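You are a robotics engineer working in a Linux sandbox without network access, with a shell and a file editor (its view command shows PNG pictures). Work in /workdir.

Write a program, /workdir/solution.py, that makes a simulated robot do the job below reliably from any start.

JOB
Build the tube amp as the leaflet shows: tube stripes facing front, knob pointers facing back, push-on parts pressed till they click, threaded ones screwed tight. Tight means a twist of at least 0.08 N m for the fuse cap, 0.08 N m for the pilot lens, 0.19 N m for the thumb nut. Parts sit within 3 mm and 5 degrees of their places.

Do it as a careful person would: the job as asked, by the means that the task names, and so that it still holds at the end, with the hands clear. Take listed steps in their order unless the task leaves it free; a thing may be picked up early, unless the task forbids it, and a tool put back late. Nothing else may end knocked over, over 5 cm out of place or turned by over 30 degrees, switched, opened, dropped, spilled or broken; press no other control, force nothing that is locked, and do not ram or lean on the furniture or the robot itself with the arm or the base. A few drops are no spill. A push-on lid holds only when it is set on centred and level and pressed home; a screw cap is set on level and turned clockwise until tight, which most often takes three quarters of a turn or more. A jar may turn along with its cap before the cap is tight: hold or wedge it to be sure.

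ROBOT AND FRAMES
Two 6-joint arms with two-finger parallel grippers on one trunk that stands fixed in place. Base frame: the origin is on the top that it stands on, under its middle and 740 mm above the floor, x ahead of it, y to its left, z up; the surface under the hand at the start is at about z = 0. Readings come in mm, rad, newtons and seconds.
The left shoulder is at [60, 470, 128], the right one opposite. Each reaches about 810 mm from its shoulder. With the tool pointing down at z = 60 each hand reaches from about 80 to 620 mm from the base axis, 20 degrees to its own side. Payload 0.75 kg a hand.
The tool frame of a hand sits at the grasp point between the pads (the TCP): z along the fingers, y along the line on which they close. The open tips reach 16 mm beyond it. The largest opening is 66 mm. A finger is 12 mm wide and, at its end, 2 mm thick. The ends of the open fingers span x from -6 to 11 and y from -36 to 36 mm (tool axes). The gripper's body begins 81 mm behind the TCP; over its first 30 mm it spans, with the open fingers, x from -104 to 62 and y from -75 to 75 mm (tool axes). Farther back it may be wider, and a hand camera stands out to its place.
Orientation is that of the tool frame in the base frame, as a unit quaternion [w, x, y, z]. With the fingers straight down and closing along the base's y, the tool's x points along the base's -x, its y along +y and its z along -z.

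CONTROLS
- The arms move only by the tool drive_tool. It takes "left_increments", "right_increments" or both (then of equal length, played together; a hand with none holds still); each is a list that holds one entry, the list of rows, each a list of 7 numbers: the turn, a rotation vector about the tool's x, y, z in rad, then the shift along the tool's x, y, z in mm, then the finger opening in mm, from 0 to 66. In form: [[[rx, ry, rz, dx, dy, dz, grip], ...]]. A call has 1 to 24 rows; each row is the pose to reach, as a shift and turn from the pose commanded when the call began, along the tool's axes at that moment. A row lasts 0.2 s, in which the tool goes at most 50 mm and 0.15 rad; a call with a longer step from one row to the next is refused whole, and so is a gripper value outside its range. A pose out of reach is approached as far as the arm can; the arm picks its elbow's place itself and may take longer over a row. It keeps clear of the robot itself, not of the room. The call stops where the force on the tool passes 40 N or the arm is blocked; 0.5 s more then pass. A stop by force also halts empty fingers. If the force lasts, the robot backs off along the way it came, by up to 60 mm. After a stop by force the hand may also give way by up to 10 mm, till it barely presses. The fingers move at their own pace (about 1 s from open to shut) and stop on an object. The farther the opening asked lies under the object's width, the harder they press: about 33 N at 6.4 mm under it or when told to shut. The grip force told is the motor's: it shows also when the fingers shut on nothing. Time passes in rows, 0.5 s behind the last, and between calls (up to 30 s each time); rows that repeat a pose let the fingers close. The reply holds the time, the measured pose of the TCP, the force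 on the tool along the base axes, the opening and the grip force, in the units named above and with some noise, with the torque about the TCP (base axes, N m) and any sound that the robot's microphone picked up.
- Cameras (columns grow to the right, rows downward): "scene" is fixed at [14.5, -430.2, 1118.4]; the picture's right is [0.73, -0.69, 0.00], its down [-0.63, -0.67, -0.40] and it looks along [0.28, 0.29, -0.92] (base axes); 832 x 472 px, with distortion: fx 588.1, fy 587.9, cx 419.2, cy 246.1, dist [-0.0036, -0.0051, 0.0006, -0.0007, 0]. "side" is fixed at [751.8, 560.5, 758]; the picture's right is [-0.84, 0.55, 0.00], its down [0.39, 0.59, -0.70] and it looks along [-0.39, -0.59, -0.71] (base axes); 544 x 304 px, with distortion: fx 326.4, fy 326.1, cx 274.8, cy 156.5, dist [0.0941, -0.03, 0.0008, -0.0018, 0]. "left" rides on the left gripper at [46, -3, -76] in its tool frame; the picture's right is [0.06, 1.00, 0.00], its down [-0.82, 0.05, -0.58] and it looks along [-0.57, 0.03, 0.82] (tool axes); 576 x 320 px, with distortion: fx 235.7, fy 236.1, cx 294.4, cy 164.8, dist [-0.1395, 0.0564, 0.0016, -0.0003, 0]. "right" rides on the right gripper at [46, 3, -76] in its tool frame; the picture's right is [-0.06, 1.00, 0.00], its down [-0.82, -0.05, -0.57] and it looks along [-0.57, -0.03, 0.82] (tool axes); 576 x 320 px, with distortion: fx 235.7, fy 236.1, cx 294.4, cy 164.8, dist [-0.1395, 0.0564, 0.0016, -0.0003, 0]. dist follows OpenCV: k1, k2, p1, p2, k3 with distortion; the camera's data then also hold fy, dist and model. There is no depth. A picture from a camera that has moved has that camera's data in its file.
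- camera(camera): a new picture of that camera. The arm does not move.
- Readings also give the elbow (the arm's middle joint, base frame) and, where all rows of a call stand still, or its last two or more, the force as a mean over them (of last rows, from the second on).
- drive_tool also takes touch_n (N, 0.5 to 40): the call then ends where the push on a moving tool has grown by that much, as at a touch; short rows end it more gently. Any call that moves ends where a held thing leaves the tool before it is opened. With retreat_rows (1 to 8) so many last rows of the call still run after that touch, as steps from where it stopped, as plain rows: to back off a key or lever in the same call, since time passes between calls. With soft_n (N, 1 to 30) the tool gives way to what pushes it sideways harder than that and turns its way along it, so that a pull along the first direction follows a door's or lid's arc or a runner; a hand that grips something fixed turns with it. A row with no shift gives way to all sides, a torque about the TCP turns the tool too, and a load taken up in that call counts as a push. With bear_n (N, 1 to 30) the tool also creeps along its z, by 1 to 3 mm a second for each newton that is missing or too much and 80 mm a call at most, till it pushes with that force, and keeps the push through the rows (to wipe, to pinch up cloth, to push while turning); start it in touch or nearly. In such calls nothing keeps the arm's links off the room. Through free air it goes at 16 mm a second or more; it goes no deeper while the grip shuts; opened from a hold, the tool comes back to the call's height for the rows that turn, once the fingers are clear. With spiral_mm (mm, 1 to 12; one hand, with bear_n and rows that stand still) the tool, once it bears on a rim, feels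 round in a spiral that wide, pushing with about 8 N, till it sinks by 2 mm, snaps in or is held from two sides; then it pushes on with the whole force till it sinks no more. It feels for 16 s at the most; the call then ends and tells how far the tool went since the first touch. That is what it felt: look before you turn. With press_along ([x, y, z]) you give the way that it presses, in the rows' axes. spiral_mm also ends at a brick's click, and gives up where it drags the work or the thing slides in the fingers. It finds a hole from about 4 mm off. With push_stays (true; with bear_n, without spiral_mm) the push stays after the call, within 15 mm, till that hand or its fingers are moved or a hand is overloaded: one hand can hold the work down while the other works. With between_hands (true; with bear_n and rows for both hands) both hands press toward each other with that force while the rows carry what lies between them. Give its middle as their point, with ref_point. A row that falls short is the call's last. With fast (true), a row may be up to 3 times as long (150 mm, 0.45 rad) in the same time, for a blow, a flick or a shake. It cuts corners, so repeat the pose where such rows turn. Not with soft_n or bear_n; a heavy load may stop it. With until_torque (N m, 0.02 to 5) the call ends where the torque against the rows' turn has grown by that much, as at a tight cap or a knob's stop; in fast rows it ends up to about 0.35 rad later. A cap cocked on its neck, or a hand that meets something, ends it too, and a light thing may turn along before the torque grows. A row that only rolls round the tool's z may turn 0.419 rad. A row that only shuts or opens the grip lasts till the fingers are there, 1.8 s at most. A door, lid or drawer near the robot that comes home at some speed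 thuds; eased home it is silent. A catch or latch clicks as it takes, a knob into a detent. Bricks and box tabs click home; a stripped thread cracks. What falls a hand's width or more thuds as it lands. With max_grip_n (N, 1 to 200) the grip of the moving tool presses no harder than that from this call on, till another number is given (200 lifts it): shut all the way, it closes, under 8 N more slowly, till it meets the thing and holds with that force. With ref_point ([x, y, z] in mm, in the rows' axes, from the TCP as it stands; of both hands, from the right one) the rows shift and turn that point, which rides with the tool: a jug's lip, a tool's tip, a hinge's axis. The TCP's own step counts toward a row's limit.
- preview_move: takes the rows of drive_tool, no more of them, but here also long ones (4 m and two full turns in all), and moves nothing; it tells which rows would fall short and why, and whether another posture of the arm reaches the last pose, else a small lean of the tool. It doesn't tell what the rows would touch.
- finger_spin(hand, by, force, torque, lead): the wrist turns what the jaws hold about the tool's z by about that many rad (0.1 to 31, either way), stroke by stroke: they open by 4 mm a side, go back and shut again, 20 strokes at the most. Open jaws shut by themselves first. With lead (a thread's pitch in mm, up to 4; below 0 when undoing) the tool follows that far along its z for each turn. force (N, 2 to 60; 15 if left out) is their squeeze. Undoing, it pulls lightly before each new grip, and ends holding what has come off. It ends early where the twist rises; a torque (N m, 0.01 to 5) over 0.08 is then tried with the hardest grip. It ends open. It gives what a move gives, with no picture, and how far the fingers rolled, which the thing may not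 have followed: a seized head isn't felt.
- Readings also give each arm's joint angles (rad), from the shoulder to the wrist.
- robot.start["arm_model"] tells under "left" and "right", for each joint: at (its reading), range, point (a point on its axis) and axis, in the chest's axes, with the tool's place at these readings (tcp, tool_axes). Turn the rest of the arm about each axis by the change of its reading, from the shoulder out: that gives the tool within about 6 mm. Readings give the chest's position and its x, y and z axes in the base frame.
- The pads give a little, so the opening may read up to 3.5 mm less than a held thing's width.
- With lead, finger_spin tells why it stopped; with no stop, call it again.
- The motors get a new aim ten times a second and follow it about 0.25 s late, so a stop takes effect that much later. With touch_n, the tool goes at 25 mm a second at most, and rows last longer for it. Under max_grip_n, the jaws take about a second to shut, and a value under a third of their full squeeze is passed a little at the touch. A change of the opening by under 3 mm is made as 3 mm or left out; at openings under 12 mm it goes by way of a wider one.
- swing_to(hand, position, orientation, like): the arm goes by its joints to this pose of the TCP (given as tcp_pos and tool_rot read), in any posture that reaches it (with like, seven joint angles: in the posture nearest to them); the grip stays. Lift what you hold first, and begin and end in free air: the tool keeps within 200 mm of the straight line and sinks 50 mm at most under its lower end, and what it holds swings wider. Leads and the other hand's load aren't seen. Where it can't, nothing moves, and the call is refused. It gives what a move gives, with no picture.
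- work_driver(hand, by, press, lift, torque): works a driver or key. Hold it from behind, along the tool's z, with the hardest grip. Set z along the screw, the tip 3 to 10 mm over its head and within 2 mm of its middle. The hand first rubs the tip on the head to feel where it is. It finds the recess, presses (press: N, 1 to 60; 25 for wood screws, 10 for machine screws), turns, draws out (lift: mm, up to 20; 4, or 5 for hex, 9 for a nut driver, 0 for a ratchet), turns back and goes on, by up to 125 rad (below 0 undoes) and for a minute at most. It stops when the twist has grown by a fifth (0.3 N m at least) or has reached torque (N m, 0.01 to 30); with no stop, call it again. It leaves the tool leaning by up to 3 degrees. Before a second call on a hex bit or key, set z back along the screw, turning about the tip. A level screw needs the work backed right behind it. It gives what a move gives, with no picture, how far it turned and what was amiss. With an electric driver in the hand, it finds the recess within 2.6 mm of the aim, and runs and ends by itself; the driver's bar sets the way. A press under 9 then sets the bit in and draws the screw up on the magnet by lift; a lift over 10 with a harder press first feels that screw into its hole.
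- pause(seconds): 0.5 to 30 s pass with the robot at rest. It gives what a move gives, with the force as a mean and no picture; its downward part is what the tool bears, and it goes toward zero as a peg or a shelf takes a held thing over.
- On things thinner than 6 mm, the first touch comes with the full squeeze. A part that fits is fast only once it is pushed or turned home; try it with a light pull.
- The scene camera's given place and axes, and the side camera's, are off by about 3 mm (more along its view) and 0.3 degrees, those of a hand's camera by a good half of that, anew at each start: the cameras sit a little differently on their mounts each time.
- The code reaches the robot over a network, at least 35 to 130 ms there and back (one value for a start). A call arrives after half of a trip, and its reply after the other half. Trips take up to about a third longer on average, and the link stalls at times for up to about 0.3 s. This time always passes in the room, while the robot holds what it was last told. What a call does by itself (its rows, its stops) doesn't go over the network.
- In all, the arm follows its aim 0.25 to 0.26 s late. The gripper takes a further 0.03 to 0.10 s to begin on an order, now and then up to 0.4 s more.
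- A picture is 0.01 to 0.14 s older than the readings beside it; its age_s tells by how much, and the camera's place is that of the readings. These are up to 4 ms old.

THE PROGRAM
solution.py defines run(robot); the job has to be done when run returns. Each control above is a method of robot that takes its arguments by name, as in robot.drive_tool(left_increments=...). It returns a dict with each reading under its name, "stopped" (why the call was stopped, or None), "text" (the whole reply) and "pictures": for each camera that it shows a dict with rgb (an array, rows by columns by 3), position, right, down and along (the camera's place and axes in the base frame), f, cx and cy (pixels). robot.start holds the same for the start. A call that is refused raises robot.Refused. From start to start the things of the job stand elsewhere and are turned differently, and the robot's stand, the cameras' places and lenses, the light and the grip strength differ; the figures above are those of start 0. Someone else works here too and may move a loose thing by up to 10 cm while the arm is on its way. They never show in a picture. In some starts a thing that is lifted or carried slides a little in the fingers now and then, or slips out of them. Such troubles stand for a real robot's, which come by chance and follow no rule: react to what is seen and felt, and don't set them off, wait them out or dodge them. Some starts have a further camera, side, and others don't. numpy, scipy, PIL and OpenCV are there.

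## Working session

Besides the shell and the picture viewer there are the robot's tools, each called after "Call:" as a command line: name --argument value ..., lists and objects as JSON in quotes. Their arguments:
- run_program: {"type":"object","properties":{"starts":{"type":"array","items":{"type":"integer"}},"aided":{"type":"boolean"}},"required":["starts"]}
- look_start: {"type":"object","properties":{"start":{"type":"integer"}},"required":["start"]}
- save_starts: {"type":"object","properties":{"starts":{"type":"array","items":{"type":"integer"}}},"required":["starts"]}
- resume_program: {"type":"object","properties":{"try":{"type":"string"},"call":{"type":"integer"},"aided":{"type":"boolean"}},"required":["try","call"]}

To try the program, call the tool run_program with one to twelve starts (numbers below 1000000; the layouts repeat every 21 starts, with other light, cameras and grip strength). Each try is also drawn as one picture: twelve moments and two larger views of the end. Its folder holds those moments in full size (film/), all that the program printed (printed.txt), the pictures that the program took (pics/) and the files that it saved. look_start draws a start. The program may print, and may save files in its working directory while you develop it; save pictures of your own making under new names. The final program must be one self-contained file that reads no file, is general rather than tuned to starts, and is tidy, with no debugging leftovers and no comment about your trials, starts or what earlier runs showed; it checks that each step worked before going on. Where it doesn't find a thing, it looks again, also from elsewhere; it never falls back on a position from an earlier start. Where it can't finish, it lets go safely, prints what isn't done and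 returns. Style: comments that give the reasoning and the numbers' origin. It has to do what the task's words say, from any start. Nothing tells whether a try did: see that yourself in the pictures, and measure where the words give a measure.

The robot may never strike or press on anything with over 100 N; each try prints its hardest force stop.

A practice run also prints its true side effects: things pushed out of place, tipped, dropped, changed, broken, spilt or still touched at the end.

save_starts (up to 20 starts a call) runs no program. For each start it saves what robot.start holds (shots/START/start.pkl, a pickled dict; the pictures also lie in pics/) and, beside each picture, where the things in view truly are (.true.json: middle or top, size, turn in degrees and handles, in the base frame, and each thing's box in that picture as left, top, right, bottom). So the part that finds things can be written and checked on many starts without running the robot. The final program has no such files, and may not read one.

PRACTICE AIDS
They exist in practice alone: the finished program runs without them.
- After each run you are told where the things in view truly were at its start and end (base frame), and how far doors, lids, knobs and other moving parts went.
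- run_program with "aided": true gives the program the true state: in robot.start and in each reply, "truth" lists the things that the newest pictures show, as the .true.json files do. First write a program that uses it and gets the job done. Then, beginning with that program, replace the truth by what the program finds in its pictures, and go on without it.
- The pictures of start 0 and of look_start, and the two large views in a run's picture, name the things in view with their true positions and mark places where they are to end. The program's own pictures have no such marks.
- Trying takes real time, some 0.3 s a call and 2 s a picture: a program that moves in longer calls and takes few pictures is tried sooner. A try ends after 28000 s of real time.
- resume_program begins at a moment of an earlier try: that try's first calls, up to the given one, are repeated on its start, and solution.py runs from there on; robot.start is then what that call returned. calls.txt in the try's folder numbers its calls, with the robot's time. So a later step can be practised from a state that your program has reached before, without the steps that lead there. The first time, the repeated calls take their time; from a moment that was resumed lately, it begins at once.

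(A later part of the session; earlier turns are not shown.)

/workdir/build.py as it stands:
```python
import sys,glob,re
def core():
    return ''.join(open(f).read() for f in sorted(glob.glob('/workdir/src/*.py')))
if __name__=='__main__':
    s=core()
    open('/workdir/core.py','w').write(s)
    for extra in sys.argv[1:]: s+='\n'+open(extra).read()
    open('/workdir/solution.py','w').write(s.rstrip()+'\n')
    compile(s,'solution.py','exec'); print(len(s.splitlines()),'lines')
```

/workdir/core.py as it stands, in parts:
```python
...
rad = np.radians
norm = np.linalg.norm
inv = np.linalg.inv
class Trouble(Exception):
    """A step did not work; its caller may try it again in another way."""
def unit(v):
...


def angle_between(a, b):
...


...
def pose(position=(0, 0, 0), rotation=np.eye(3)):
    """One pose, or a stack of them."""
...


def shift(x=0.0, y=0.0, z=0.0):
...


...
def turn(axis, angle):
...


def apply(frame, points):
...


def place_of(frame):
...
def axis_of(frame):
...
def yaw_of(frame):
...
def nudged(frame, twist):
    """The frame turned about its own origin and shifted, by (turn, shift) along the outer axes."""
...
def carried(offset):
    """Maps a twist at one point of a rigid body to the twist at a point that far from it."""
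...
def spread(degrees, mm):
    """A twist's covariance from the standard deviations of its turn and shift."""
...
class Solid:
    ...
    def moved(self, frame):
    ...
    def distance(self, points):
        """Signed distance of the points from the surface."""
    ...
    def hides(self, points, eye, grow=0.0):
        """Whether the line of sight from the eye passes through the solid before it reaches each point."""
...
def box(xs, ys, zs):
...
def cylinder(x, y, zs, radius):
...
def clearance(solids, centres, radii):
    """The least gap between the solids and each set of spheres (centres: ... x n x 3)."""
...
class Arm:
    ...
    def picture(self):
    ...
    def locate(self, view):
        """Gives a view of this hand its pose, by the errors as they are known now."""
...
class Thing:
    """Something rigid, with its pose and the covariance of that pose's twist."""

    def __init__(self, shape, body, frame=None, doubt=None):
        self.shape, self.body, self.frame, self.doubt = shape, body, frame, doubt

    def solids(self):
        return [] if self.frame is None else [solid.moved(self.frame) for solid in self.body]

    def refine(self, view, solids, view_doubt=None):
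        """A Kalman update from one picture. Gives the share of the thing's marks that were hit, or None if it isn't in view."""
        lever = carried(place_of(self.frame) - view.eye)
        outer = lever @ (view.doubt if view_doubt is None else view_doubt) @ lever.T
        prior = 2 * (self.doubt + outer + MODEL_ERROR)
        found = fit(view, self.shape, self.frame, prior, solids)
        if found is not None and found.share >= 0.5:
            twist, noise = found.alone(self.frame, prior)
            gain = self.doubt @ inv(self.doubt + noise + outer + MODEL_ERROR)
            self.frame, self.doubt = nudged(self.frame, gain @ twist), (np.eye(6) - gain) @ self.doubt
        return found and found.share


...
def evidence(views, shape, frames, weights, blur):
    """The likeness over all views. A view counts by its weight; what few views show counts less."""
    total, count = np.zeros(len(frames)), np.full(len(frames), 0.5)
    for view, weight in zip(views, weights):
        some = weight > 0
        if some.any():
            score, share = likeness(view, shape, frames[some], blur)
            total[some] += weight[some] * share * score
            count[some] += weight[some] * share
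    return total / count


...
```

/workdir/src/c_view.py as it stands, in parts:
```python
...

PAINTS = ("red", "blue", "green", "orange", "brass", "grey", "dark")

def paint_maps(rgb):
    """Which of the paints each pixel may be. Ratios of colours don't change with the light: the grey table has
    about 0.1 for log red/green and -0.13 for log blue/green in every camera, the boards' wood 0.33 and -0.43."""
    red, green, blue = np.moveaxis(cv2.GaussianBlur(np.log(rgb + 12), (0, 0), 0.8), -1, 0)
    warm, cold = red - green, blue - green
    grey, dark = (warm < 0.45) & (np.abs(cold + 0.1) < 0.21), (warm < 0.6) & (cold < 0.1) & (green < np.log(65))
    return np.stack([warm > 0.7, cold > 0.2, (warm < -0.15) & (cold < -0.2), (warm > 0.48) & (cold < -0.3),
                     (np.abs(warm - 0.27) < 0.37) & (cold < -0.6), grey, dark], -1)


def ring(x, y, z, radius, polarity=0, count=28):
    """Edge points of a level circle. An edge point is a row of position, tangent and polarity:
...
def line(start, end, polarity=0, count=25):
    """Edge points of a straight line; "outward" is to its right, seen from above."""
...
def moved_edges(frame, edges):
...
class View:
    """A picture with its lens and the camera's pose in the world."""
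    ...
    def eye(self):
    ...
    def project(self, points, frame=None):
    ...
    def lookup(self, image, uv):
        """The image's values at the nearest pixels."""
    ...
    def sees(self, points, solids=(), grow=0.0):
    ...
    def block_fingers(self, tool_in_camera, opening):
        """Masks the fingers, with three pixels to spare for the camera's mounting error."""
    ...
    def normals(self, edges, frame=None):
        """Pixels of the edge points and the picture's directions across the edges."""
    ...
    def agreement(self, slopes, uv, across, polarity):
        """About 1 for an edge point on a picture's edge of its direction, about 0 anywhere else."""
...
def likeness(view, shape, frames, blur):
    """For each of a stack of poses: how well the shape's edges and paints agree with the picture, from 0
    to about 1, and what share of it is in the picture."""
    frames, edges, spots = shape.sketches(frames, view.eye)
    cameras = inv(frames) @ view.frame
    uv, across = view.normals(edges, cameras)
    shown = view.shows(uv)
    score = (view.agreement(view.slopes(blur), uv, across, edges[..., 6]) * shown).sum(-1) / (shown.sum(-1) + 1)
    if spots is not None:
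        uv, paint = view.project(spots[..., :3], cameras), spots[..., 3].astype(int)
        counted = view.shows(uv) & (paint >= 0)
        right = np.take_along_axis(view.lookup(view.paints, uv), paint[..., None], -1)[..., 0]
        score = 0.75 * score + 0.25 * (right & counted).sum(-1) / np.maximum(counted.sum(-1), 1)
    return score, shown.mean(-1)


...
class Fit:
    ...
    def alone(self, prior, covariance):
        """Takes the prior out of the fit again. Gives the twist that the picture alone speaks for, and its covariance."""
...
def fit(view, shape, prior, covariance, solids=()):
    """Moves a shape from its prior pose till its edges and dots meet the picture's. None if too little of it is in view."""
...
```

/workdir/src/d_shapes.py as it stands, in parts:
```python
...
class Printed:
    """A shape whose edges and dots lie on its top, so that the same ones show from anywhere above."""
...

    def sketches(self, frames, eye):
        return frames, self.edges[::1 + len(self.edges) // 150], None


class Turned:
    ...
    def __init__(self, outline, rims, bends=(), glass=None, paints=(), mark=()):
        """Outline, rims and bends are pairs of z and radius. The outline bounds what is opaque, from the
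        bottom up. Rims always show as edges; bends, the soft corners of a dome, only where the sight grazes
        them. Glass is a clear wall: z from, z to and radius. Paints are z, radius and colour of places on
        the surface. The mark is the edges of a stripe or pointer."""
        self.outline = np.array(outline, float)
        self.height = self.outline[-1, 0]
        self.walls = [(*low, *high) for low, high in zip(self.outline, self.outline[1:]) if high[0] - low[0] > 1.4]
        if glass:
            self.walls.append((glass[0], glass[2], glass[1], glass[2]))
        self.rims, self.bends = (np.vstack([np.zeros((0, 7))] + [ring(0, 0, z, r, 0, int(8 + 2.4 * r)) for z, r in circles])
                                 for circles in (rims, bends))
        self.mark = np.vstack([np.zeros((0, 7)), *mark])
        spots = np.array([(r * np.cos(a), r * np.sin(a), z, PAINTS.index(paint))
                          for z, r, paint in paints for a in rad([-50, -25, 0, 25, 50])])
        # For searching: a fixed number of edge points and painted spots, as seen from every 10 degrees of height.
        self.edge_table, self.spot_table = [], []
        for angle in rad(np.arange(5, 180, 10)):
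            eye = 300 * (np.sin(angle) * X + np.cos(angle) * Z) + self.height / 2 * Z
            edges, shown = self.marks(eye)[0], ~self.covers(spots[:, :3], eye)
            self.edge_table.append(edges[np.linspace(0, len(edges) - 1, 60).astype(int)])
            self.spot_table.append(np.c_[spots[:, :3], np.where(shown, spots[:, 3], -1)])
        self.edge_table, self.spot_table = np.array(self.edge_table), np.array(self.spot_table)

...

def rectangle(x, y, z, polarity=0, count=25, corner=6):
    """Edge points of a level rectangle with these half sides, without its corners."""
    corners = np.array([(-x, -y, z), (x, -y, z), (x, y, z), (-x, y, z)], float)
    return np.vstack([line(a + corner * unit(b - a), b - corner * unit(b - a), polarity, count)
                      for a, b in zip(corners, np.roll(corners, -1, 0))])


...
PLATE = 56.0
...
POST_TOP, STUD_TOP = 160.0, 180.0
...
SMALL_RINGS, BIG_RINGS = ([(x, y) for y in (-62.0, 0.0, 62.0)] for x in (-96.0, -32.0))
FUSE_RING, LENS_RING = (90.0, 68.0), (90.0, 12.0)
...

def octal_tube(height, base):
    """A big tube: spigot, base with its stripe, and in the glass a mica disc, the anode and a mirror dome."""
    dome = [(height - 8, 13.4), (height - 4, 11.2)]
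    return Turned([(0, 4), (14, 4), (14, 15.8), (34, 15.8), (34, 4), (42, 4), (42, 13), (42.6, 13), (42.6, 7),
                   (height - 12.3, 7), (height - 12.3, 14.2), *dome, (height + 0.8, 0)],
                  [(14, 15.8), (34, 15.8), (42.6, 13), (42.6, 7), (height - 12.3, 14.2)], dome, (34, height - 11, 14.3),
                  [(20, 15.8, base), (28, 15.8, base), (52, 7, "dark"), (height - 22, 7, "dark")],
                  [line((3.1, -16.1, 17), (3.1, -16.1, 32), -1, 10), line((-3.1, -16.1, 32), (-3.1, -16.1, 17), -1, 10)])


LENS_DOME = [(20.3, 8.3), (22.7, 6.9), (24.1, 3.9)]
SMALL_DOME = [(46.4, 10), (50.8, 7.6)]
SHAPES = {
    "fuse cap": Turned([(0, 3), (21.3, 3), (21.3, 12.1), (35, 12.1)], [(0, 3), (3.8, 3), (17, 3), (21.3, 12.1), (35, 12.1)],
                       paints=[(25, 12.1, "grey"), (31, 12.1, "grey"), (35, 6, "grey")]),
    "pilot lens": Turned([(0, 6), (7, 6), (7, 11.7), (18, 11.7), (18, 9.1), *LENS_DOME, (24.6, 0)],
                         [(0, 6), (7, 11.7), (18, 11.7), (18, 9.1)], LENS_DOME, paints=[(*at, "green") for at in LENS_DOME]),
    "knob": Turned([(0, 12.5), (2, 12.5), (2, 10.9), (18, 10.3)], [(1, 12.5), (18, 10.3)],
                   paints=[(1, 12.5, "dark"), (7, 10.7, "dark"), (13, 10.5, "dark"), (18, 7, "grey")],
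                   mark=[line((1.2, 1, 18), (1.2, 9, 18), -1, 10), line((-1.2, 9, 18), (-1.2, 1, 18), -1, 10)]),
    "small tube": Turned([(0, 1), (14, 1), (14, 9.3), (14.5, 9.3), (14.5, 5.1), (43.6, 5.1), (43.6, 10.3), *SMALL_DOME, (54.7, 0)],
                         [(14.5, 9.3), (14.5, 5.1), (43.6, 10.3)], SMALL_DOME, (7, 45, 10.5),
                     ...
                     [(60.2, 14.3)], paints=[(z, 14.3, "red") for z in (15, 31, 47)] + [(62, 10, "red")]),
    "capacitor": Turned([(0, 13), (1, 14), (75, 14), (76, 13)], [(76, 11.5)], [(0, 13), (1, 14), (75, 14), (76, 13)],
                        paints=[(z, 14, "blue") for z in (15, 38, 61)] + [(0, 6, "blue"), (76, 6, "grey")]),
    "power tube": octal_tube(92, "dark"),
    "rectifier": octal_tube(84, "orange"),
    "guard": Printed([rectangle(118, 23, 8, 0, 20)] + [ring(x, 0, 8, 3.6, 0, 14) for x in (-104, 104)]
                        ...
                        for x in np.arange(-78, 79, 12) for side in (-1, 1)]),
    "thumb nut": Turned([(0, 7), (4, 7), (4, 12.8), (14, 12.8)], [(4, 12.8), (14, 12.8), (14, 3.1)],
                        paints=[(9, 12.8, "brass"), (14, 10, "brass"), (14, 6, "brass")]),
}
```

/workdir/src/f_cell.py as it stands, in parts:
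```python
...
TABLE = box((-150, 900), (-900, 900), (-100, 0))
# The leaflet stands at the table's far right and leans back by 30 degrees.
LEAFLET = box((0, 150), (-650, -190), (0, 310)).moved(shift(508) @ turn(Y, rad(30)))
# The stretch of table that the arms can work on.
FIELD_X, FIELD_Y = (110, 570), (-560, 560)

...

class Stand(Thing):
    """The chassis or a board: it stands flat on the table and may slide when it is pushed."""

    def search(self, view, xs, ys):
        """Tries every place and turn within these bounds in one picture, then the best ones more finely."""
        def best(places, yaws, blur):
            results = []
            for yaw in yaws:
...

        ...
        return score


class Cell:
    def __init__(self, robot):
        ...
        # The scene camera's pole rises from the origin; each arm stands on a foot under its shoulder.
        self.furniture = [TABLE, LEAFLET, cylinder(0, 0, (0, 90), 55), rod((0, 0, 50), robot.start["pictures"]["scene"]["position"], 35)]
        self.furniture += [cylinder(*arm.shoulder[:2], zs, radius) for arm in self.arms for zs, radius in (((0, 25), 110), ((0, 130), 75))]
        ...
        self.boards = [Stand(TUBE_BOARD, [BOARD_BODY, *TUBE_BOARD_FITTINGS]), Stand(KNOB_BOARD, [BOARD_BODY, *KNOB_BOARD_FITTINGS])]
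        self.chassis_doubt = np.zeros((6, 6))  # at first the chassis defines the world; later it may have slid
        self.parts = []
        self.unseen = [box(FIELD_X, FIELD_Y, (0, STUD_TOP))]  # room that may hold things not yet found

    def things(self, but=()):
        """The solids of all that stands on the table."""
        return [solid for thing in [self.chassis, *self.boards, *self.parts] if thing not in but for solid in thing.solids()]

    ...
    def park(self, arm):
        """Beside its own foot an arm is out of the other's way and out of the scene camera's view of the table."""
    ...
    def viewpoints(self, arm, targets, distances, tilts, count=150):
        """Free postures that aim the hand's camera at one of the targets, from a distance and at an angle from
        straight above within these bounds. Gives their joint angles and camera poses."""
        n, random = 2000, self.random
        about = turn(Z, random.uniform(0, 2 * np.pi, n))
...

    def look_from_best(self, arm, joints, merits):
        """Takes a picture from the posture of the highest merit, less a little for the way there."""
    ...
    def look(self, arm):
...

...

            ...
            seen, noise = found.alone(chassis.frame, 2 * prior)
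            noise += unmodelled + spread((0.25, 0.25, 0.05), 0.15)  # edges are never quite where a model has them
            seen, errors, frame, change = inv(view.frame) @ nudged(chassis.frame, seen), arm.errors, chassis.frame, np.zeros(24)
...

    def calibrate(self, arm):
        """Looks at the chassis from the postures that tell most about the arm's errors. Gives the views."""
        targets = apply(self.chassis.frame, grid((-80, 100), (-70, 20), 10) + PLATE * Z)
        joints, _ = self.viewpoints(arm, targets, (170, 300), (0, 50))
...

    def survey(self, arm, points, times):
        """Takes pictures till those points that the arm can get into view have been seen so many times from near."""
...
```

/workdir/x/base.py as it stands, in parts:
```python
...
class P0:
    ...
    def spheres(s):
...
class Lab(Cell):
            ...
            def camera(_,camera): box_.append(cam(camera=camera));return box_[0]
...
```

View /workdir/v/a.png

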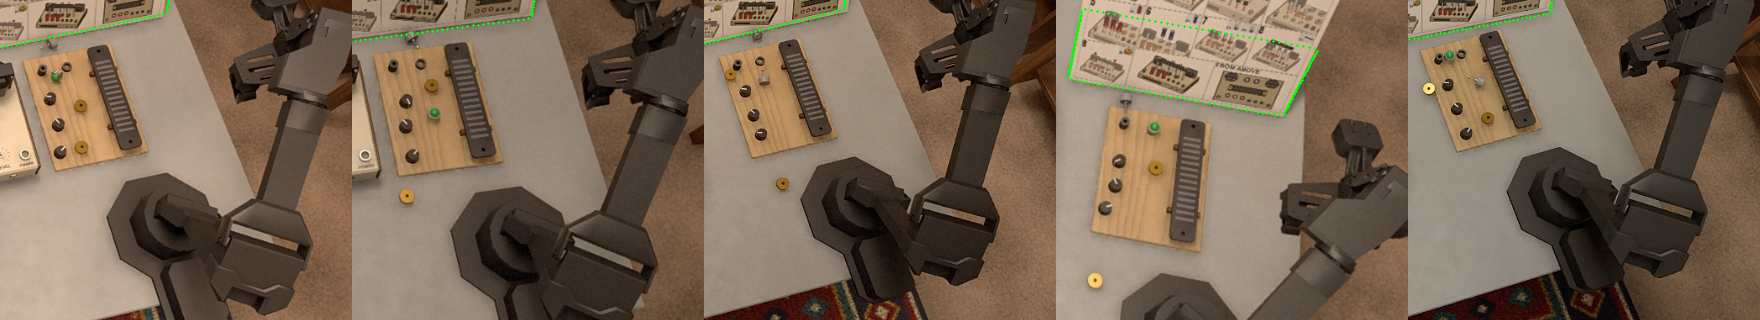

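```bash
cd /workdir && python3 - <<'E'
s=open('src/d_shapes.py').read()
s=s.replace('''        self.mark = np.vstack([np.zeros((0, 7)), *mark])
''','''        self.mark = np.vstack(mark) if mark else None
''')
s=s.replace('''    def sketches(self, frames, eye):
        """The frames turned to face the eye''','''    def shows_mark(self, eyes):
        """Whether the mark is turned well toward these eyes: a pointer lies on the top, a stripe on the wall."""
        middle = self.mark[:, :3].mean(0)
        outward = Z if middle[2] >= self.height else unit(middle * [1, 1, 0])
        return unit(eyes - middle) @ outward > 0.3

    def sketches(self, frames, eye):
        """The frames turned to face the eye''')
s=s.replace('''def rectangle(''','''class Marked:
    """A turned shape together with its stripe or pointer, once it is known roughly where that is."""

    def __init__(self, shape):
        self.shape = shape

    def marks(self, eye):
        edges, dots = self.shape.marks(eye)
        return np.vstack([edges] + [self.shape.mark] * int(self.shape.shows_mark(eye))), dots


def rectangle(''')
s=s.replace('''

def octal_tube(''','''
# The leaflet stands on a wedge, 422 wide, and leans back by 28 degrees. Its frame lies at the middle of its foot.
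LEAN = turn(Y, rad(28))
LEAFLET = Printed([moved_edges(LEAN, edges) for edges in (line((0, 205, 1), (0, -205, 1), -1, 60),
                                                          line((0, 211, 10), (0, 211, 200)), line((0, -211, 10), (0, -211, 200)))])
LEAFLET_BODY = box((0, 150), (-213, 213), (-80, 310)).moved(LEAN)


def octal_tube(''')
open('src/d_shapes.py','w').write(s)
E
cat > src/e_things.py <<'E'


# ------------------------------------------------------------------------------------------------
# Things: finding them in pictures and keeping track of them
# ------------------------------------------------------------------------------------------------

MODEL_ERROR = spread(0.3, 0.15)  # edges are never quite where a model has them


def grid(xs, ys, step):
    """Rows and columns of points on the table."""
    return np.stack(np.meshgrid(np.arange(xs[0], xs[1] + 1e-6, step), np.arange(ys[0], ys[1] + 1e-6, step), [0.0]), -1)[:, :, 0]


class Thing:
    """Something rigid, with its pose and the covariance of that pose's twist."""

    def __init__(self, shape, body, frame=None, doubt=None):
        self.shape, self.body, self.frame, self.doubt = shape, body, frame, doubt

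    def solids(self):
        return [] if self.frame is None else [solid.moved(self.frame) for solid in self.body]

    def refine(self, view, solids, view_doubt=None):
        """A Kalman update from one picture. Gives the share of the thing's marks that were hit, or None if it isn't in view."""
        lever = carried(place_of(self.frame) - view.eye)
        outer = lever @ (view.doubt if view_doubt is None else view_doubt) @ lever.T + MODEL_ERROR
        prior = 2 * (self.doubt + outer)
        found = fit(view, self.shape, self.frame, prior, solids)
        if found is not None and found.share >= 0.5:
            twist, noise = found.alone(self.frame, prior)
            gain = self.doubt @ inv(self.doubt + noise + outer)
            self.frame, self.doubt = nudged(self.frame, gain @ twist), (np.eye(6) - gain) @ self.doubt
        return found and found.share


class Stand(Thing):
    """The chassis, a board or the leaflet: it stands flat on the table and may slide when it is pushed."""

    def search(self, view, xs, ys, yaws=(0, 360)):
        """Tries every place and turn within these bounds in one picture, then the best ones more finely."""
        def best(places, yaws, blur):
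            results = []
            for yaw in yaws:
                score, share = likeness(view, self.shape, pose(places) @ turn(Z, yaw), blur)
                results.append(((score * share).max(), yaw, places[(score * share).argmax()]))
            return sorted(results, key=lambda result: -result[0])

        rough, near = best(grid(xs, ys, 8).reshape(-1, 3), rad(np.arange(*yaws, 4)), 2.0), grid((-8, 8), (-8, 8), 2).reshape(-1, 3)
        score, yaw, place = max((best(place + near, yaw + rad(np.arange(-3, 3.1)), 1.0)[0] for _, yaw, place in rough[:8]),
                                key=lambda result: result[0])
        self.frame, self.doubt = pose(place) @ turn(Z, yaw), spread((0.1, 0.1, 1.5), (6, 6, 0.4))
        return score


@dataclass(eq=False)
class Kind:
    name: str
    count: int
    core: float  # the height of a point deep in the part ...
    paint: str  # ... that shows this paint from every side
    sections: tuple  # its bulk as cylinders: z from, z to, radius
    rests: tuple  # the angles of its axis from the vertical at which it can lie
    grips: tuple  # heights at which the fingers may take it
    width: float  # between the fingers

    def __post_init__(self):
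        self.shape = SHAPES[self.name]
        self.round = isinstance(self.shape, Turned)
        self.body = [cylinder(0, 0, (low, high), radius) for low, high, radius in self.sections] if self.round else [GUARD_BODY]
        self.height = self.sections[-1][1]
        self.size = max(self.core, self.height - self.core, self.sections[-1][2])
        # Spheres that fill it: rows of x, y, z and radius.
        if self.round:
            rows = []
            for low, high, radius in self.sections:
                small = min(radius, (high - low) / 2)
                around = np.unique((ring(0, 0, 0, radius - small, count=8)[:, :2]).round(3), axis=0)
                rows += [(*at, z, small) for z in np.linspace(low + small, high - small, int((high - low - 1) / small)) for at in around]
            self.spheres = np.array(rows)
        else:
            self.spheres = np.array([(x, y, 4, 4) for x in np.linspace(-114, 114, 20) for y in (-19, 0, 19)])

    def rest_height(self, pitch):
        """How high the core is when the part rests on a flat top at this angle."""
        return max((self.core - z) * np.cos(pitch) + radius * np.sin(pitch) for low, high, radius in self.sections for z in (low, high))


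# In the order of the search: what is told apart most easily comes first and then stands in the way of mistakes.
ANY_WAY = (0, 60, 90, 120, 150, 180)
KINDS = {kind.name: kind for kind in (
    Kind("shield", 3, 31, "red", ((0, 62, 14.8),), (0, 90, 180), (50, 40, 30), 28.6),
    Kind("capacitor", 2, 38, "blue", ((0, 76, 14),), (0, 90, 180), (64, 52, 38), 28),
    Kind("thumb nut", 2, 9, "brass", ((0, 4, 7), (4, 14, 12.8)), (0, 90, 180), (9,), 25.6),
    Kind("guard", 1, 8, "grey", ((0, 8, 118),), (0,), (4,), 46),
    Kind("power tube", 2, 60, "dark", ((0, 14, 9), (14, 34, 16), (34, 93, 14.4)), (0, 90), (70, 58, 44), 28.8),
    Kind("rectifier", 1, 56, "dark", ((0, 14, 9), (14, 34, 16), (34, 85, 14.4)), (0, 90), (62, 52, 44), 28.8),
    Kind("small tube", 3, 46, "grey", ((0, 7, 6), (7, 55, 10.5)), (0, 90), (38, 30), 21),
    Kind("knob", 3, 11, "grey", ((0, 18, 11.5),), (0, 95, 180), (11,), 21.4),
    Kind("pilot lens", 1, 14, "grey", ((0, 7, 6), (7, 18, 11.7), (18, 24.6, 5)), ANY_WAY, (12.5,), 23.4),
    Kind("fuse cap", 1, 28, "grey", ((0, 21.3, 3), (21.3, 35, 12.1)), ANY_WAY, (28,), 24.2),
)}


class Part(Thing):
    def __init__(self, kind, frame):
        super().__init__(kind.shape, kind.body, frame, spread(4, 2))
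        self.kind = kind
        self.hold = None  # its pose in the tool's frame while it is held
        self.seat = None  # where it has been set in

    @property
    def core(self):
        return place_of(self.frame) + self.kind.core * axis_of(self.frame)

    @property
    def marked(self):
        return self.kind.round and self.kind.shape.mark is not None

    def solids(self):
        return super().solids() if self.hold is None else []

    def move(self, frame):
        turned = np.kron(np.eye(2), frame[:3, :3] @ self.frame[:3, :3].T)
        self.frame, self.doubt = frame, turned @ self.doubt @ turned.T

    def loosen(self, degrees, mm):
        """Allows for a turn about the core and a shift that no picture has shown yet."""
        lever = carried(place_of(self.frame) - self.core)
        self.doubt = self.doubt + lever @ spread(degrees, mm) @ lever.T

    def find_mark(self, views, solids):
        """Turns the pose about the part's axis till the stripe or pointer meets the pictures'. Gives how well it does, up to 1."""
        shape = self.kind.shape
        frames = self.frame @ turn(Z, rad(np.arange(0, 360, 2)))
        total, count = 0, 0.3
        for view in views:
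            uv, across = view.normals(shape.mark, inv(frames) @ view.frame)
            seen = shape.shows_mark(apply(inv(frames), [view.eye])[:, 0]) & view.sees(apply(frames, shape.mark[:, :3]), solids).all(1)
            # Both of its edges must be there, for one alone may be a highlight's.
            total += seen * view.agreement(view.slopes(0.8), uv, across, shape.mark[:, 6]).reshape(len(frames), 2, -1).mean(2).min(1)
            count += seen
        best = np.argmax(total / count)
        self.frame, self.shape = frames[best], Marked(shape)
        self.doubt[:3, :3] += np.outer(axis_of(self.frame), axis_of(self.frame)) * rad(3) ** 2
        return (total / count)[best]


def evidence(views, shape, frames, weights, blur):
    """The likeness over all views. A view counts by its weight; what few views show counts less."""
    total, count = np.zeros(len(frames)), np.full(len(frames), 0.3)
    for view, weight in zip(views, weights):
        some = weight > 0
        if some.any():
            score, share = likeness(view, shape, frames[some], blur)
            total[some] += weight[some] * share * score
            count[some] += weight[some] * share
    return total / count


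def view_weights(views, points, solids):
    """How much each view tells about each point: nothing if it is hidden or far, and less from beyond 300 mm."""
    big, weights = [solid for solid in solids if solid.half.min() > 12], []
    for view in views:
        weight = np.minimum(300 / norm(points - view.eye, axis=-1), 1) ** 2
        weight[weight < 0.45] = 0
        weight[weight > 0] *= view.sees(points[weight > 0], big)
        weights.append(weight)
    return np.array(weights)


def promising(kind, views, cores, weights):
    """How promising each place for a core is: all views should show its paint there, among edges of every direction."""
    total = 0
    for view, weight in zip(views, weights):
        slopes, scale = view.slopes(1.3), min(0.5 * kind.size, 12) * view.focal[0] / 300
        xx, xy, yy = (cv2.GaussianBlur(slopes[..., i] * slopes[..., j], (0, 0), scale) for i, j in ((0, 0), (0, 1), (1, 1)))
        corner = np.sqrt(np.maximum(xx + yy - np.hypot(xx - yy, 2 * xy), 0))
        painted = cv2.GaussianBlur(view.paints[..., PAINTS.index(kind.paint)].astype(np.float32), (0, 0), 2)
        total = total + weight * view.lookup(corner * (0.15 + painted ** 2), view.project(cores))
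    return total / (weights.sum(0) + 0.5)


def seek(kind, views, places, weights, solids, guesses, random):
    """Seeks parts of a kind that rest on a grid of places, clear of the solids, or near one of the guessed poses.
    The weights are those of view_weights for the places. Gives scores and poses, the best first."""
    to_origin = shift(z=-kind.core)
    heights = np.array([kind.rest_height(pitch) for pitch in rad(kind.rests)])
    starts = [(frame @ inv(to_origin), view_weights(views, apply(frame, [kind.core * Z]), solids)[:, 0]) for frame in guesses]
    for pitch, height, promise in zip(rad(kind.rests), heights, promising(kind, views, places + heights[:, None, None, None] * Z, weights[:, None])):
        cores = places + height * Z
        promise[promise > 0] *= clearance(solids, cores[promise > 0][:, None], 0) > 5
        promise *= promise >= 0.7 * cv2.dilate(promise, np.ones((9, 9)))  # so that one bold thing can't take all tries
        best = np.unravel_index(np.argsort(-promise, None)[:min(int(6000 / kind.size), np.count_nonzero(promise))], promise.shape)
        turns = 1 if kind.round and np.sin(pitch) < 0.01 else int(kind.size)
        frames = (pose(cores[best][:, None]) @ turn(Z, np.arange(turns) * 2 * np.pi / turns) @ turn(Y, pitch)).reshape(-1, 4, 4)
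        tried = np.repeat(weights[:, best[0], best[1]], turns, 1)
        scores = evidence(views, kind.shape, frames @ to_origin, tried, 2.0)
        left = np.ones(len(frames), bool)
        if kind.round and len(frames):
            left = clearance(solids, apply(frames @ to_origin, kind.spheres[:, :3]), kind.spheres[:, 3]) > -5
        for _ in range(4 + 3 * kind.count):
            if left.any():
                i = np.flatnonzero(left)[scores[left].argmax()]
                starts.append((frames[i], tried[:, i]))
                left &= (norm(place_of(frames) - place_of(frames[i]), axis=1) > 12) | (axis_of(frames) @ axis_of(frames[i]) < 0)
    if not starts:
        return []

    # Each start climbs by random steps that get smaller.
    frames, weights = (np.array(column) for column in zip(*starts))
    for step, blur in ((2.0, 2.0), (2.0, 2.0), (1.5, 1.3), (1.0, 1.3), (0.7, 1.0), (0.4, 1.0)):
        twists = random.normal(0, step * np.r_[np.array([0.7, 0.7, 1]) / kind.size, 1, 1, 0.7], (len(frames), 40, 6))
        twists[:, 0] = 0
        tried = nudged(frames[:, None], twists)
        scores = evidence(views, kind.shape, tried.reshape(-1, 4, 4) @ to_origin, np.repeat(weights.T, 40, 1), blur).reshape(-1, 40)
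        frames, scores = tried[np.arange(len(frames)), scores.argmax(1)], scores.max(1)
    return [(scores[i], frames[i] @ to_origin) for i in np.argsort(-scores)]
E
python3 - <<'E'
s=open('/workdir/src/d_shapes.py').read()
s=s.replace("LENS_DOME = [","GUARD_BODY = box((-118, 118), (-23, 23), (0, 8))\nLENS_DOME = [")
open('/workdir/src/d_shapes.py','w').write(s)
s=open('/workdir/src/f_cell.py').read()
a=s.index('class Stand(');b=s.index('class Cell:')
s=s[:a]+s[b:]
s=s.replace('''# The leaflet stands at the table's far right and leans back by 30 degrees.
LEAFLET = box((0, 150), (-650, -190), (0, 310)).moved(shift(508) @ turn(Y, rad(30)))
''','')
s=s.replace("FIELD_X, FIELD_Y = (110, 570), (-560, 560)","FIELD_X, FIELD_Y = (80, 580), (-580, 560)")
s=s.replace("[TABLE, LEAFLET, cylinder(0, 0, (0, 90), 55)","[TABLE, cylinder(0, 0, (0, 90), 55)")
s=s.replace("        self.chassis_doubt = np.zeros((6, 6))  # at first the chassis defines the world; later it may have slid\n","        self.leaflet = Stand(LEAFLET, [LEAFLET_BODY])\n")
s=s.replace("self.chassis_doubt","chassis.doubt")
s=s.replace("self.unseen = [box(FIELD_X, FIELD_Y, (0, STUD_TOP))]  # room that may hold things not yet found",
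 "self.unseen = [box(FIELD_X, FIELD_Y, (0, STUD_TOP)), box((480, 700), (-660, -170), (0, 300))]  # may hold things not yet found\n        self.mistakes = []  # kind and place of what looked like a part only from afar")
s=s.replace("[self.chassis, *self.boards, *self.parts]","[self.chassis, *self.boards, self.leaflet, *self.parts]")
s=s.replace("targets = apply(self.chassis.frame, grid((-80, 100), (-70, 20), 10) + PLATE * Z)","targets = apply(self.chassis.frame, grid((-120, 120), (-70, 40), 10).reshape(-1, 3) + PLATE * Z)")
s=s.replace("n, random = 2000, self.random","n, random = 8000, self.random")
s=s.replace("noise += unmodelled + spread((0.25, 0.25, 0.05), 0.15)  # edges are never quite where a model has them","noise += unmodelled + spread((0.25, 0.25, 0.05), 0.15)  # a model error, as for all things")
s=s.rstrip()+'''

    def find_stands(self):
        """Parks the arms and finds chassis, boards and leaflet in the scene camera's picture."""
        for arm in self.arms:
            self.park(arm)
        view = View(self.robot.camera(camera="scene")["pictures"]["scene"], "scene")
        self.chassis.search(view, (180, 480), (-200, 120))
        self.chassis.doubt = np.zeros((6, 6))  # it defines the world till it is touched
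        self.boards[0].search(view, (240, 440), (140, 360))
        self.boards[1].search(view, (240, 440), (-480, -280))
        self.leaflet.search(view, (460, 580), (-480, -340), (-16, 17))
        self.unseen = [box(FIELD_X, FIELD_Y, (0, 110))]  # a tube in its ring is 103 high

    def places(self, xs, ys):
        """A grid of the places within these bounds on which something may rest."""
        places = grid(xs, ys, 4)
        for stand in (*self.boards, self.chassis):
            body = stand.solids()[0]
            places[body.distance(places + Z) < 0, 2] = 2 * body.half[2]
        return places

    def homes(self, kind):
        """The poses in which the boards hold parts of this kind."""
        tubes, knobs = (board.frame for board in self.boards)
        rings = {"small tube": (tubes, SMALL_RINGS, 10.5), "power tube": (tubes, BIG_RINGS, 10), "rectifier": (tubes, BIG_RINGS, 10),
                 "fuse cap": (knobs, [FUSE_RING], 8.7), "pilot lens": (knobs, [LENS_RING], 9), "guard": (knobs, [(0, -60)], 20)}
        board, places, height = rings.get(kind.name, (None, [], 0))
        return [board @ shift(*at, height) for at in places]

    def obstacles(self, but=()):
        """The solids in which no part can be: all but the tops that it may rest on."""
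        tops = [board.solids()[0] for board in self.boards]
        return self.furniture[1:] + [solid for solid in self.things(but) if not any(np.allclose(solid.frame, top.frame) for top in tops)]

    def find_parts(self, views, xs, ys):
        """Adds the parts that are missing from the list, as far as these views show them within the bounds."""
        places = self.places(xs, ys)
        weights = view_weights(views, places + 15 * Z, self.things())
        for kind in KINDS.values():
            missing = kind.count - sum(part.kind is kind for part in self.parts)
            for score, frame in seek(kind, views, places, weights, self.obstacles(), self.homes(kind), self.random) if missing else ():
                part, others = Part(kind, frame), [solid for other in self.parts for solid in other.solids()]
                fresh = all(kind is not mistaken or norm(part.core - place) > 12 for mistaken, place in self.mistakes)
                if missing and score > 0.3 and fresh and clearance(others, apply(frame, kind.spheres[:, :3]), kind.spheres[:, 3]) > -5:
                    part.score = score
                    self.parts.append(part)
                    missing -= 1

    def search(self, arm, xs, ys):
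        """Looks over the table within these bounds, and keeps the boards and the leaflet up to date. Gives the views."""
        points = self.places(xs, ys)[::5, ::5].reshape(-1, 3)
        views = self.survey(arm, points[clearance(self.obstacles(self.parts), points[:, None] + 10 * Z, 0) > 0], 3)
        for view in views:
            for stand in (*self.boards, self.leaflet):
                if norm(view.eye - place_of(stand.frame)) < 450:
                    stand.refine(view, self.things([stand]))
        return views

    def look_closely(self, arm, part, earlier):
        """A picture of the part from near, from another side than the earlier ones and so that its ends and mark show."""
        joints, cameras = self.viewpoints(arm, part.core, (125, 190), (0, 62))
        eyes = place_of(cameras)
        sights, others = unit(eyes - part.core), self.things([part])
        points = apply(part.frame, np.r_[part.kind.spheres[:, :3], [part.kind.core * Z]])
        hidden = np.array([np.any([solid.hides(points, eye, 3) for solid in others if solid.half.min() > 5], 0).mean() for eye in eyes])
        apart = np.min([angle_between(sights, view.eye - part.core) for view in earlier] + [np.full(len(eyes), rad(55))], 0)
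        slant = np.abs(np.sin(2 * angle_between(sights, axis_of(part.frame))))
        merits = 2 * apart + slant - 4 * hidden - norm(eyes - part.core, axis=1) / 150
        if isinstance(part.shape, Marked):
            merits += 1.5 * part.kind.shape.shows_mark(apply(inv(part.frame), eyes))
        return self.look_from_best(arm, joints, merits)

    def inspect(self, arm, part):
        """Takes close pictures till the part's pose is beyond doubt. Drops it from the list if it isn't there."""
        kind, views = part.kind, []
        while len(views) < 6:
            views.append(self.look_closely(arm, part, views))
            if len(views) < 2:
                continue
            places, others = self.places(*(part.core[:2, None] + [-8, 8])), self.things([part])
            found = seek(kind, views, places, view_weights(views, places + 15 * Z, others), self.obstacles([part]), [part.frame], self.random)
            score, frame = found[0]
            rival = max([other for other, way in found if axis_of(way) @ axis_of(frame) < 0.5], default=0)
            part.frame, part.doubt, part.shape = frame, spread(4, 2), kind.shape
            shares = [part.refine(view, others) for view in views]
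            mark = part.find_mark(views, others) if part.marked else 1
            part.log = (len(views), score, rival, shares, mark)
            if mark > 0.35 and part.marked:
                for view in views:
                    part.refine(view, others)
            elif part.marked:
                part.shape = kind.shape
            if len(views) > 2 and score < 0.4:
                break
            if score > 0.45 and mark > 0.35 and (score > rival + 0.05 or len(views) > 3):
                return
        self.parts.remove(part)
        self.mistakes.append((kind, part.core))
        raise Trouble(f"the {kind.name} is not where it seemed to be")
'''
open('/workdir/src/f_cell.py','w').write(s)
E
python3 build.py
cat > sv.py <<'E'
from dv import *
NAMES={'tube shield':'shield','filter capacitor':'capacitor','power tube':'power tube','rectifier tube':'rectifier','small tube':'small tube','amp knob':'knob','tube guard':'guard'}
def load(n,run='022'):
    d=pickle.load(open(f'runs/{run}_start{n}/survey.pkl','rb'))
    views=[]
    for l in d['log']:
        v=View(l['pic'],l['side'])
        if 'frame' in l: v.frame=l['frame'];v.joints=l['joints'];v.tracked=l['tracked']
        views.append(v)
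    class R: start=d['start']
    c=Cell(R)
    for a,(e,C) in zip(c.arms,d['err']): a.errors,a.doubt=e,C
    for s,f in zip([c.chassis,*c.boards,c.leaflet],d['stands']): s.frame=f;s.doubt=spread((.1,.1,1.5),(6,6,.4))
    for v,l in zip(views,d['log']):
        if v.camera!='scene' and v.joints is not None:
            a=c.arms[v.camera=='right'];v.block_fingers(inv(a.mount),l['width'] or 66);f=v.frame;a.locate(v);v.frame=f
    T={}
    for t in d['start']['truth'] if isinstance(d['start']['truth'],list) else d['start']['truth']['things']: T[(t['name'],tuple(np.round(t['centre'],0)))]=t
    T=list(T.values())
    tc=[t for t in T if t['name']=='amp chassis'][0];c.gauge=c.chassis.frame@inv(shift(*tc['centre'][:2])@turn(Z,rad(tc['yaw']))@shift(0,1))
    return c,views,T,d
def err(c,T,p):
    mid=apply(inv(c.gauge)@p.frame,[[0,0,p.kind.height/2]])[0]
    return min([norm(mid-t['centre']) for t in T if NAMES.get(t['name'])==p.kind.name],default=-1)
E
cat > t27.py <<'E'
from sv import *
import sys
for n in sys.argv[1:]:
    c,views,T,d=load(int(n));t0=time.time()
    sc=c.leaflet.search(views[0],(460,580),(-480,-340),(-16,17));f0=c.leaflet.frame;views=views[1:];r=[]
    for v in views:
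        for b in (*c.boards,c.leaflet):
            if norm(v.eye-place_of(b.frame))<450:
                x=b.refine(v,c.things([b]))
                if b is c.leaflet and x: r.append(x)
    print('start',n,'leaflet',round(sc,2),place_of(f0),place_of(c.leaflet.frame),np.degrees(yaw_of(c.leaflet.frame)).round(1),np.round(r,1))
    c.find_parts(views,FIELD_X,FIELD_Y)
    print('  ',round(time.time()-t0),' '.join(f"{p.kind.name[:2]}:{p.score:.2f}"+(f"e{err(c,T,p):.0f}" if err(c,T,p)>=0 else f"@{p.core[0]:.0f},{p.core[1]:.0f}")+f"/{np.degrees(angle_between(axis_of(p.frame),Z)):.0f}" for p in c.parts))
E
(python3 t27.py 1 2 4 6 7 > v/o1.txt 2>&1 &  python3 t27.py 12 13 14 18 >v/o2.txt 2>&1; wait); cat v/o1.txt v/o2.txt
```

```text
1329 lines
start 1 leaflet 0.8 [ 518. -412.    0.] [ 518.52 -413.16    0.4 ] 0.0 [1.  0.7 1.  1. ]
   34 sh:0.66e3/90 sh:0.65e10/80 sh:0.61e5/90 ca:0.84e1/98 ca:0.81e3/92 th:0.75@362,-389/9 th:0.74@135,-308/8 gu:0.73e1/1 po:0.63e2/2 po:0.52e2/3 re:0.57e1/2 sm:0.60e1/1 sm:0.58e1/5 sm:0.57e431/6 kn:0.77e1/5 kn:0.75e2/6 kn:0.71e2/4 pi:0.81@440,-377/11 fu:0.44@495,-321/171
start 2 leaflet 0.68 [ 510. -408.    0.] [ 508.89 -412.02    0.38] 0.2 [0.9 1.  1.  1.  0.9 1.  1. ]
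   32 sh:0.74e2/92 sh:0.69e3/91 sh:0.39e256/90 ca:0.81e3/91 ca:0.63e16/92 th:0.81@333,-374/164 th:0.80@246,-350/13 gu:0.79e2/0 po:0.65e2/2 po:0.56e63/4 sm:0.59e2/2 sm:0.55e1/8 sm:0.53e3/4 kn:0.72e7/172 kn:0.70e8/174 kn:0.69e2/3 pi:0.61@409,-342/78 fu:0.44@491,-359/87
start 4 leaflet 0.73 [ 500. -428.    0.] [ 501.11 -424.84    0.22] 0.9 [0.9 1.  1.  1.  0.9 1.  1.  0.9]
   32 sh:0.83e4/1 sh:0.77e3/1 sh:0.50e9/95 ca:0.84e4/96 ca:0.65e4/1 th:0.80@337,-383/11 th:0.78@268,-385/1 gu:0.75e2/1 po:0.62e4/1 po:0.60e3/2 re:0.53e7/90 sm:0.62e3/3 sm:0.58e3/2 sm:0.56e3/4 kn:0.76e2/5 kn:0.76e6/161 kn:0.74e2/6 pi:0.54@432,-378/15 fu:0.54@485,-295/178
start 6 leaflet 0.44 [ 568. -440.    0.] [ 568. -440.    0.] 0.0 [0.5 0.4 0.2]
   28 sh:0.41e208/12 sh:0.41e25/12 sh:0.38e25/172 ca:0.76e6/83 ca:0.73e8/92 th:0.77@336,-383/165 th:0.72@267,-395/178 gu:0.74e2/0 po:0.63e1/1 po:0.59e1/3 re:0.51e2/4 sm:0.64e2/1 sm:0.59e1/5 sm:0.58e3/2 kn:0.74e2/4 kn:0.73e2/4 kn:0.69e2/4 pi:0.53@405,-411/76 fu:0.46@428,-327/11
start 7 leaflet 0.72 [ 514. -420.    0.] [ 512.93 -415.24    0.18] 0.2 [1.  0.9 1.  1. ]
   32 sh:0.74e1/85 sh:0.68e2/96 sh:0.40e288/91 ca:0.80e2/93 ca:0.64e1/0 th:0.80@146,-336/1 th:0.79@415,-301/7 gu:0.73e2/0 po:0.66e1/2 po:0.50e64/4 re:0.38e65/3 sm:0.61e2/2 sm:0.59e1/4 sm:0.57e1/3 kn:0.75e2/9 kn:0.75e1/4 kn:0.73e2/9 pi:0.51@434,-377/15 fu:0.52@505,-155/63
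start 12 leaflet 0.76 [ 506. -398.    0.] [ 508.34 -400.91    0.92] -0.9 [1.  1.  1.  1.  0.8 0.8 0.8]
   32 sh:0.82e2/1 sh:0.72e4/87 sh:0.45e320/173 ca:0.77e2/89 ca:0.75e9/96 th:0.81@124,-322/6 th:0.77@330,-419/168 gu:0.75e2/1 po:0.59e4/3 po:0.57e2/3 re:0.50e3/1 sm:0.54e3/5 sm:0.54e3/2 sm:0.52e3/4 kn:0.74e3/3 kn:0.71e2/6 kn:0.70e2/2 pi:0.79@437,-390/7 fu:0.48@408,-323/100
start 13 leaflet 0.71 [ 520. -416.    0.] [ 517.22 -416.03    0.63] 0.2 [1.  1.  0.9 1.  1.  1.  0.9]
   31 sh:0.79e1/1 sh:0.39e233/108 sh:0.38e18/3 ca:0.78e4/95 ca:0.78e1/95 th:0.81@180,-297/4 th:0.81@386,-387/7 gu:0.55e26/1 po:0.63e1/1 po:0.61e1/3 re:0.53e2/1 sm:0.51e2/7 sm:0.50e2/3 sm:0.45e2/4 kn:0.76e6/167 kn:0.73e2/6 kn:0.70e1/3 pi:0.48@437,-323/172 fu:0.46@495,-372/156
start 14 leaflet 0.78 [ 502. -416.    0.] [ 494.47 -414.43    0.21] -4.6 [1. 1. 1. 1. 1. 1.]
   32 sh:0.81e2/2 sh:0.78e2/1 sh:0.74e2/91 ca:0.65e12/94 ca:0.64e9/85 th:0.82@366,-281/7 th:0.74@260,-377/171 gu:0.75e2/0 po:0.63e1/1 po:0.55e1/2 re:0.53e3/3 sm:0.58e3/2 sm:0.52e2/2 sm:0.48e3/3 kn:0.74e3/6 kn:0.74e5/158 kn:0.73e2/4 pi:0.56@426,-382/7 fu:0.50@346,-394/85
start 18 leaflet 0.79 [ 514. -418.    0.] [ 513.2  -416.64    0.45] 0.2 [1.  1.  1.  1.  0.9 1.  1. ]
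   30 sh:0.73e1/88 sh:0.54e5/93 sh:0.41e271/90 ca:0.78e2/90 ca:0.74e3/94 th:0.81@178,-298/4 th:0.78@326,-391/5 gu:0.76e3/0 po:0.62e1/2 po:0.60e1/3 re:0.61e2/0 sm:0.60e1/1 sm:0.58e2/6 sm:0.54e1/2 kn:0.76e2/4 kn:0.73e2/6 kn:0.72e3/2 pi:0.79@447,-390/12 fu:0.47@376,-408/86
```

```bash
cd /workdir && python3 - <<'E'
s=open('src/c_view.py').read()
s=s.replace('"grey", "dark")','"grey", "dark", "glint")')
s=s.replace("grey, dark], -1)","grey, dark, glint], -1)")
s=s.replace("    return np.stack([warm > 0.7,","    glint = cv2.dilate(np.abs(cv2.Laplacian(blue, -1)), np.ones((3, 3))) > 0.1\n    return np.stack([warm > 0.7,")
s=s.replace("score = 0.75 * score + 0.25 * (right & counted).sum(-1) / np.maximum(counted.sum(-1), 1)","score = (0.15 + 0.85 * score) * (0.25 + 0.75 * ((right & counted).sum(-1) + 0.7) / (counted.sum(-1) + 1))")
open('src/c_view.py','w').write(s)
s=open('src/d_shapes.py').read()
s=s.replace('''[(0, 3), (3.8, 3), (17, 3), (21.3, 12.1), (35, 12.1)],
                       paints=[(25, 12.1, "grey"), (31, 12.1, "grey"), (35, 6, "grey")]),''','''[(0, 3), (21.3, 12.1), (35, 12.1)],
                       paints=[(2, 3, "glint"), (19, 3, "glint"), (28, 12.1, "grey"), (35, 6, "grey")]),''')
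s=s.replace('''[(0, 6), (7, 11.7), (18, 11.7), (18, 9.1)], LENS_DOME, paints=[(*at, "green") for at in LENS_DOME]),''','''[(0, 6), (7, 6), (7, 11.7), (18, 11.7), (18, 9.1)], LENS_DOME,
                         paints=[(*at, "green") for at in LENS_DOME] + [(3, 6, "glint"), (12, 11.7, "glint")]),''')
s=s.replace('''[(1, 12.5), (18, 10.3)],
                   paints=[(1, 12.5, "dark"),''','''[(0, 3.2), (1, 12.5), (18, 10.3)],
                   paints=[(0, 8, "dark"), (1, 12.5, "dark"),''')
s=s.replace("[(4, 12.8), (14, 12.8), (14, 3.1)],","[(0, 3.1), (0, 7), (4, 12.8), (14, 12.8), (14, 3.1)],").replace('paints=[(9, 12.8, "brass"),','paints=[(4, 10, "brass"), (9, 12.8, "brass"),')
open('src/d_shapes.py','w').write(s)
s=open('src/e_things.py').read()
s=s.replace('Kind("pilot lens", 1, 14, "grey"','Kind("pilot lens", 1, 15, "green"')
s=s.replace('''        corner = np.sqrt(np.maximum(xx + yy - np.hypot(xx - yy, 2 * xy), 0))
''','''        corner = np.sqrt(np.maximum(xx + yy - (kind.size < 30) * np.hypot(xx - yy, 2 * xy), 0))  # a long part's edges are parallel
''')
s=s.replace("promise >= 0.7 * cv2.dilate","promise >= 0.6 * cv2.dilate")
s=s.replace('''        twists[:, 0] = 0
''','''        # Along its length a long part looks much the same, the guard even from stripe to stripe.
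        twists[:, 20:, 3:] += frames[:, None, :3, 2 * kind.round] * random.normal(0, step * kind.size / 12, (len(frames), 20, 1))
        twists[:, 0] = 0
''')
s=s.replace("for step, blur in ((2.0, 2.0), (2.0, 2.0), (1.5, 1.3),","for step, blur in ((2.0, 2.0), (2.0, 2.0), (1.5, 2.0), (1.5, 1.3),")
open('src/e_things.py','w').write(s)
s=open('src/f_cell.py').read()
s=s.replace("score > 0.3 and fresh","score > 0.25 and fresh")
open('src/f_cell.py','w').write(s)
E
python3 build.py; sed -i "s/,place_of(f0),/,/" t27.py; (python3 t27.py 1 2 4 6 7 > v/o1.txt 2>&1 &  python3 t27.py 12 13 14 18 >v/o2.txt 2>&1; wait); cat v/o1.txt v/o2.txt | grep -v leaflet
```

```text
1333 lines
   37 sh:0.75e1/92 sh:0.71e1/91 sh:0.65e4/97 ca:0.81e2/99 ca:0.77e3/90 th:0.62@135,-308/12 th:0.60@361,-390/4 gu:0.73e1/0 po:0.57e1/3 po:0.47e63/4 re:0.28e369/87 sm:0.53e2/4 sm:0.53e430/7 sm:0.50e1/1 kn:0.71e1/6 kn:0.68e2/7 kn:0.63e2/1 pi:0.77@440,-376/10 fu:0.41@440,-320/5
   40 sh:0.75e1/91 sh:0.72e1/89 sh:0.66e1/91 ca:0.80e2/94 ca:0.77e3/91 th:0.75@333,-375/18 th:0.73@246,-349/5 gu:0.79e1/1 po:0.59e2/2 po:0.47e63/3 sm:0.51e1/4 sm:0.48e1/4 sm:0.47e2/2 kn:0.67e2/5 kn:0.63e1/3 kn:0.62e2/6 pi:0.56@409,-341/72 fu:0.43@429,-318/5
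   35 sh:0.80e4/1 sh:0.72e3/0 sh:0.70e2/92 ca:0.82e4/96 ca:0.43e3/1 th:0.74@337,-383/9 th:0.68@267,-385/3 gu:0.74e2/1 po:0.56e7/1 po:0.52e2/2 re:0.48e6/89 sm:0.57e4/5 sm:0.51e3/3 sm:0.51e3/3 kn:0.72e3/2 kn:0.70e2/4 kn:0.70e2/6 pi:0.57@404,-406/172 fu:0.51@486,-295/5
   36 sh:0.71e1/89 sh:0.69e3/88 sh:0.62e3/88 ca:0.78e3/93 ca:0.77e2/98 th:0.65@336,-383/14 th:0.58@267,-396/5 gu:0.74e1/0 po:0.56e1/1 po:0.53e1/1 re:0.40e2/0 sm:0.58e2/0 sm:0.52e2/2 sm:0.52e2/2 kn:0.69e2/6 kn:0.68e3/6 kn:0.62e2/4 pi:0.54@407,-411/164 fu:0.48@431,-326/9
   34 sh:0.70e2/89 sh:0.70e1/90 sh:0.69e2/94 ca:0.76e1/93 ca:0.45e3/0 th:0.77@146,-336/5 th:0.75@414,-300/11 gu:0.73e2/0 po:0.60e1/1 po:0.50e67/2 sm:0.54e2/1 sm:0.53e1/3 sm:0.52e2/1 kn:0.70e2/5 kn:0.70e1/10 kn:0.66e2/7 pi:0.47@498,-390/167 fu:0.45@382,-369/91
   35 sh:0.78e2/0 sh:0.70e3/86 sh:0.64e3/91 ca:0.77e1/91 ca:0.73e2/92 th:0.78@125,-322/6 th:0.67@331,-418/5 gu:0.75e2/2 po:0.54e3/1 po:0.52e4/3 re:0.41e3/1 sm:0.46e3/1 sm:0.45e3/3 sm:0.43e2/3 kn:0.68e2/3 kn:0.64e2/5 kn:0.64e2/3 pi:0.77@436,-389/5 fu:0.43@407,-323/90
   39 sh:0.74e1/2 sh:0.65e1/86 sh:0.61e2/79 ca:0.76e2/89 ca:0.75e4/95 th:0.77@386,-388/7 th:0.73@180,-297/3 gu:0.78e2/1 po:0.56e1/1 po:0.54e1/1 re:0.43e2/1 sm:0.41e1/1 sm:0.41e1/3 sm:0.36e3/5 kn:0.69e2/3 kn:0.66e2/4 kn:0.66e2/5 pi:0.79@327,-378/10 fu:0.44@501,-373/150
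   36 sh:0.78e2/2 sh:0.72e2/1 sh:0.71e1/88 ca:0.79e3/93 ca:0.74e1/90 th:0.80@365,-281/11 th:0.56@261,-379/11 gu:0.75e2/0 po:0.57e2/1 po:0.50e1/2 re:0.38e4/3 sm:0.46e3/2 sm:0.42e2/3 sm:0.38e2/3 kn:0.69e2/6 kn:0.69e3/2 kn:0.67e2/4 pi:0.73@425,-351/9 fu:0.50@346,-394/86
   37 sh:0.74e1/89 sh:0.72e1/89 sh:0.65e1/88 ca:0.78e1/89 ca:0.74e1/90 th:0.74@328,-390/16 th:0.73@178,-298/4 gu:0.76e2/1 po:0.54e2/2 po:0.54e1/4 re:0.51e1/2 sm:0.52e0/2 sm:0.50e3/8 sm:0.45e1/3 kn:0.71e3/2 kn:0.68e2/1 kn:0.66e3/5 pi:0.76@447,-389/23 fu:0.45@377,-407/95
```

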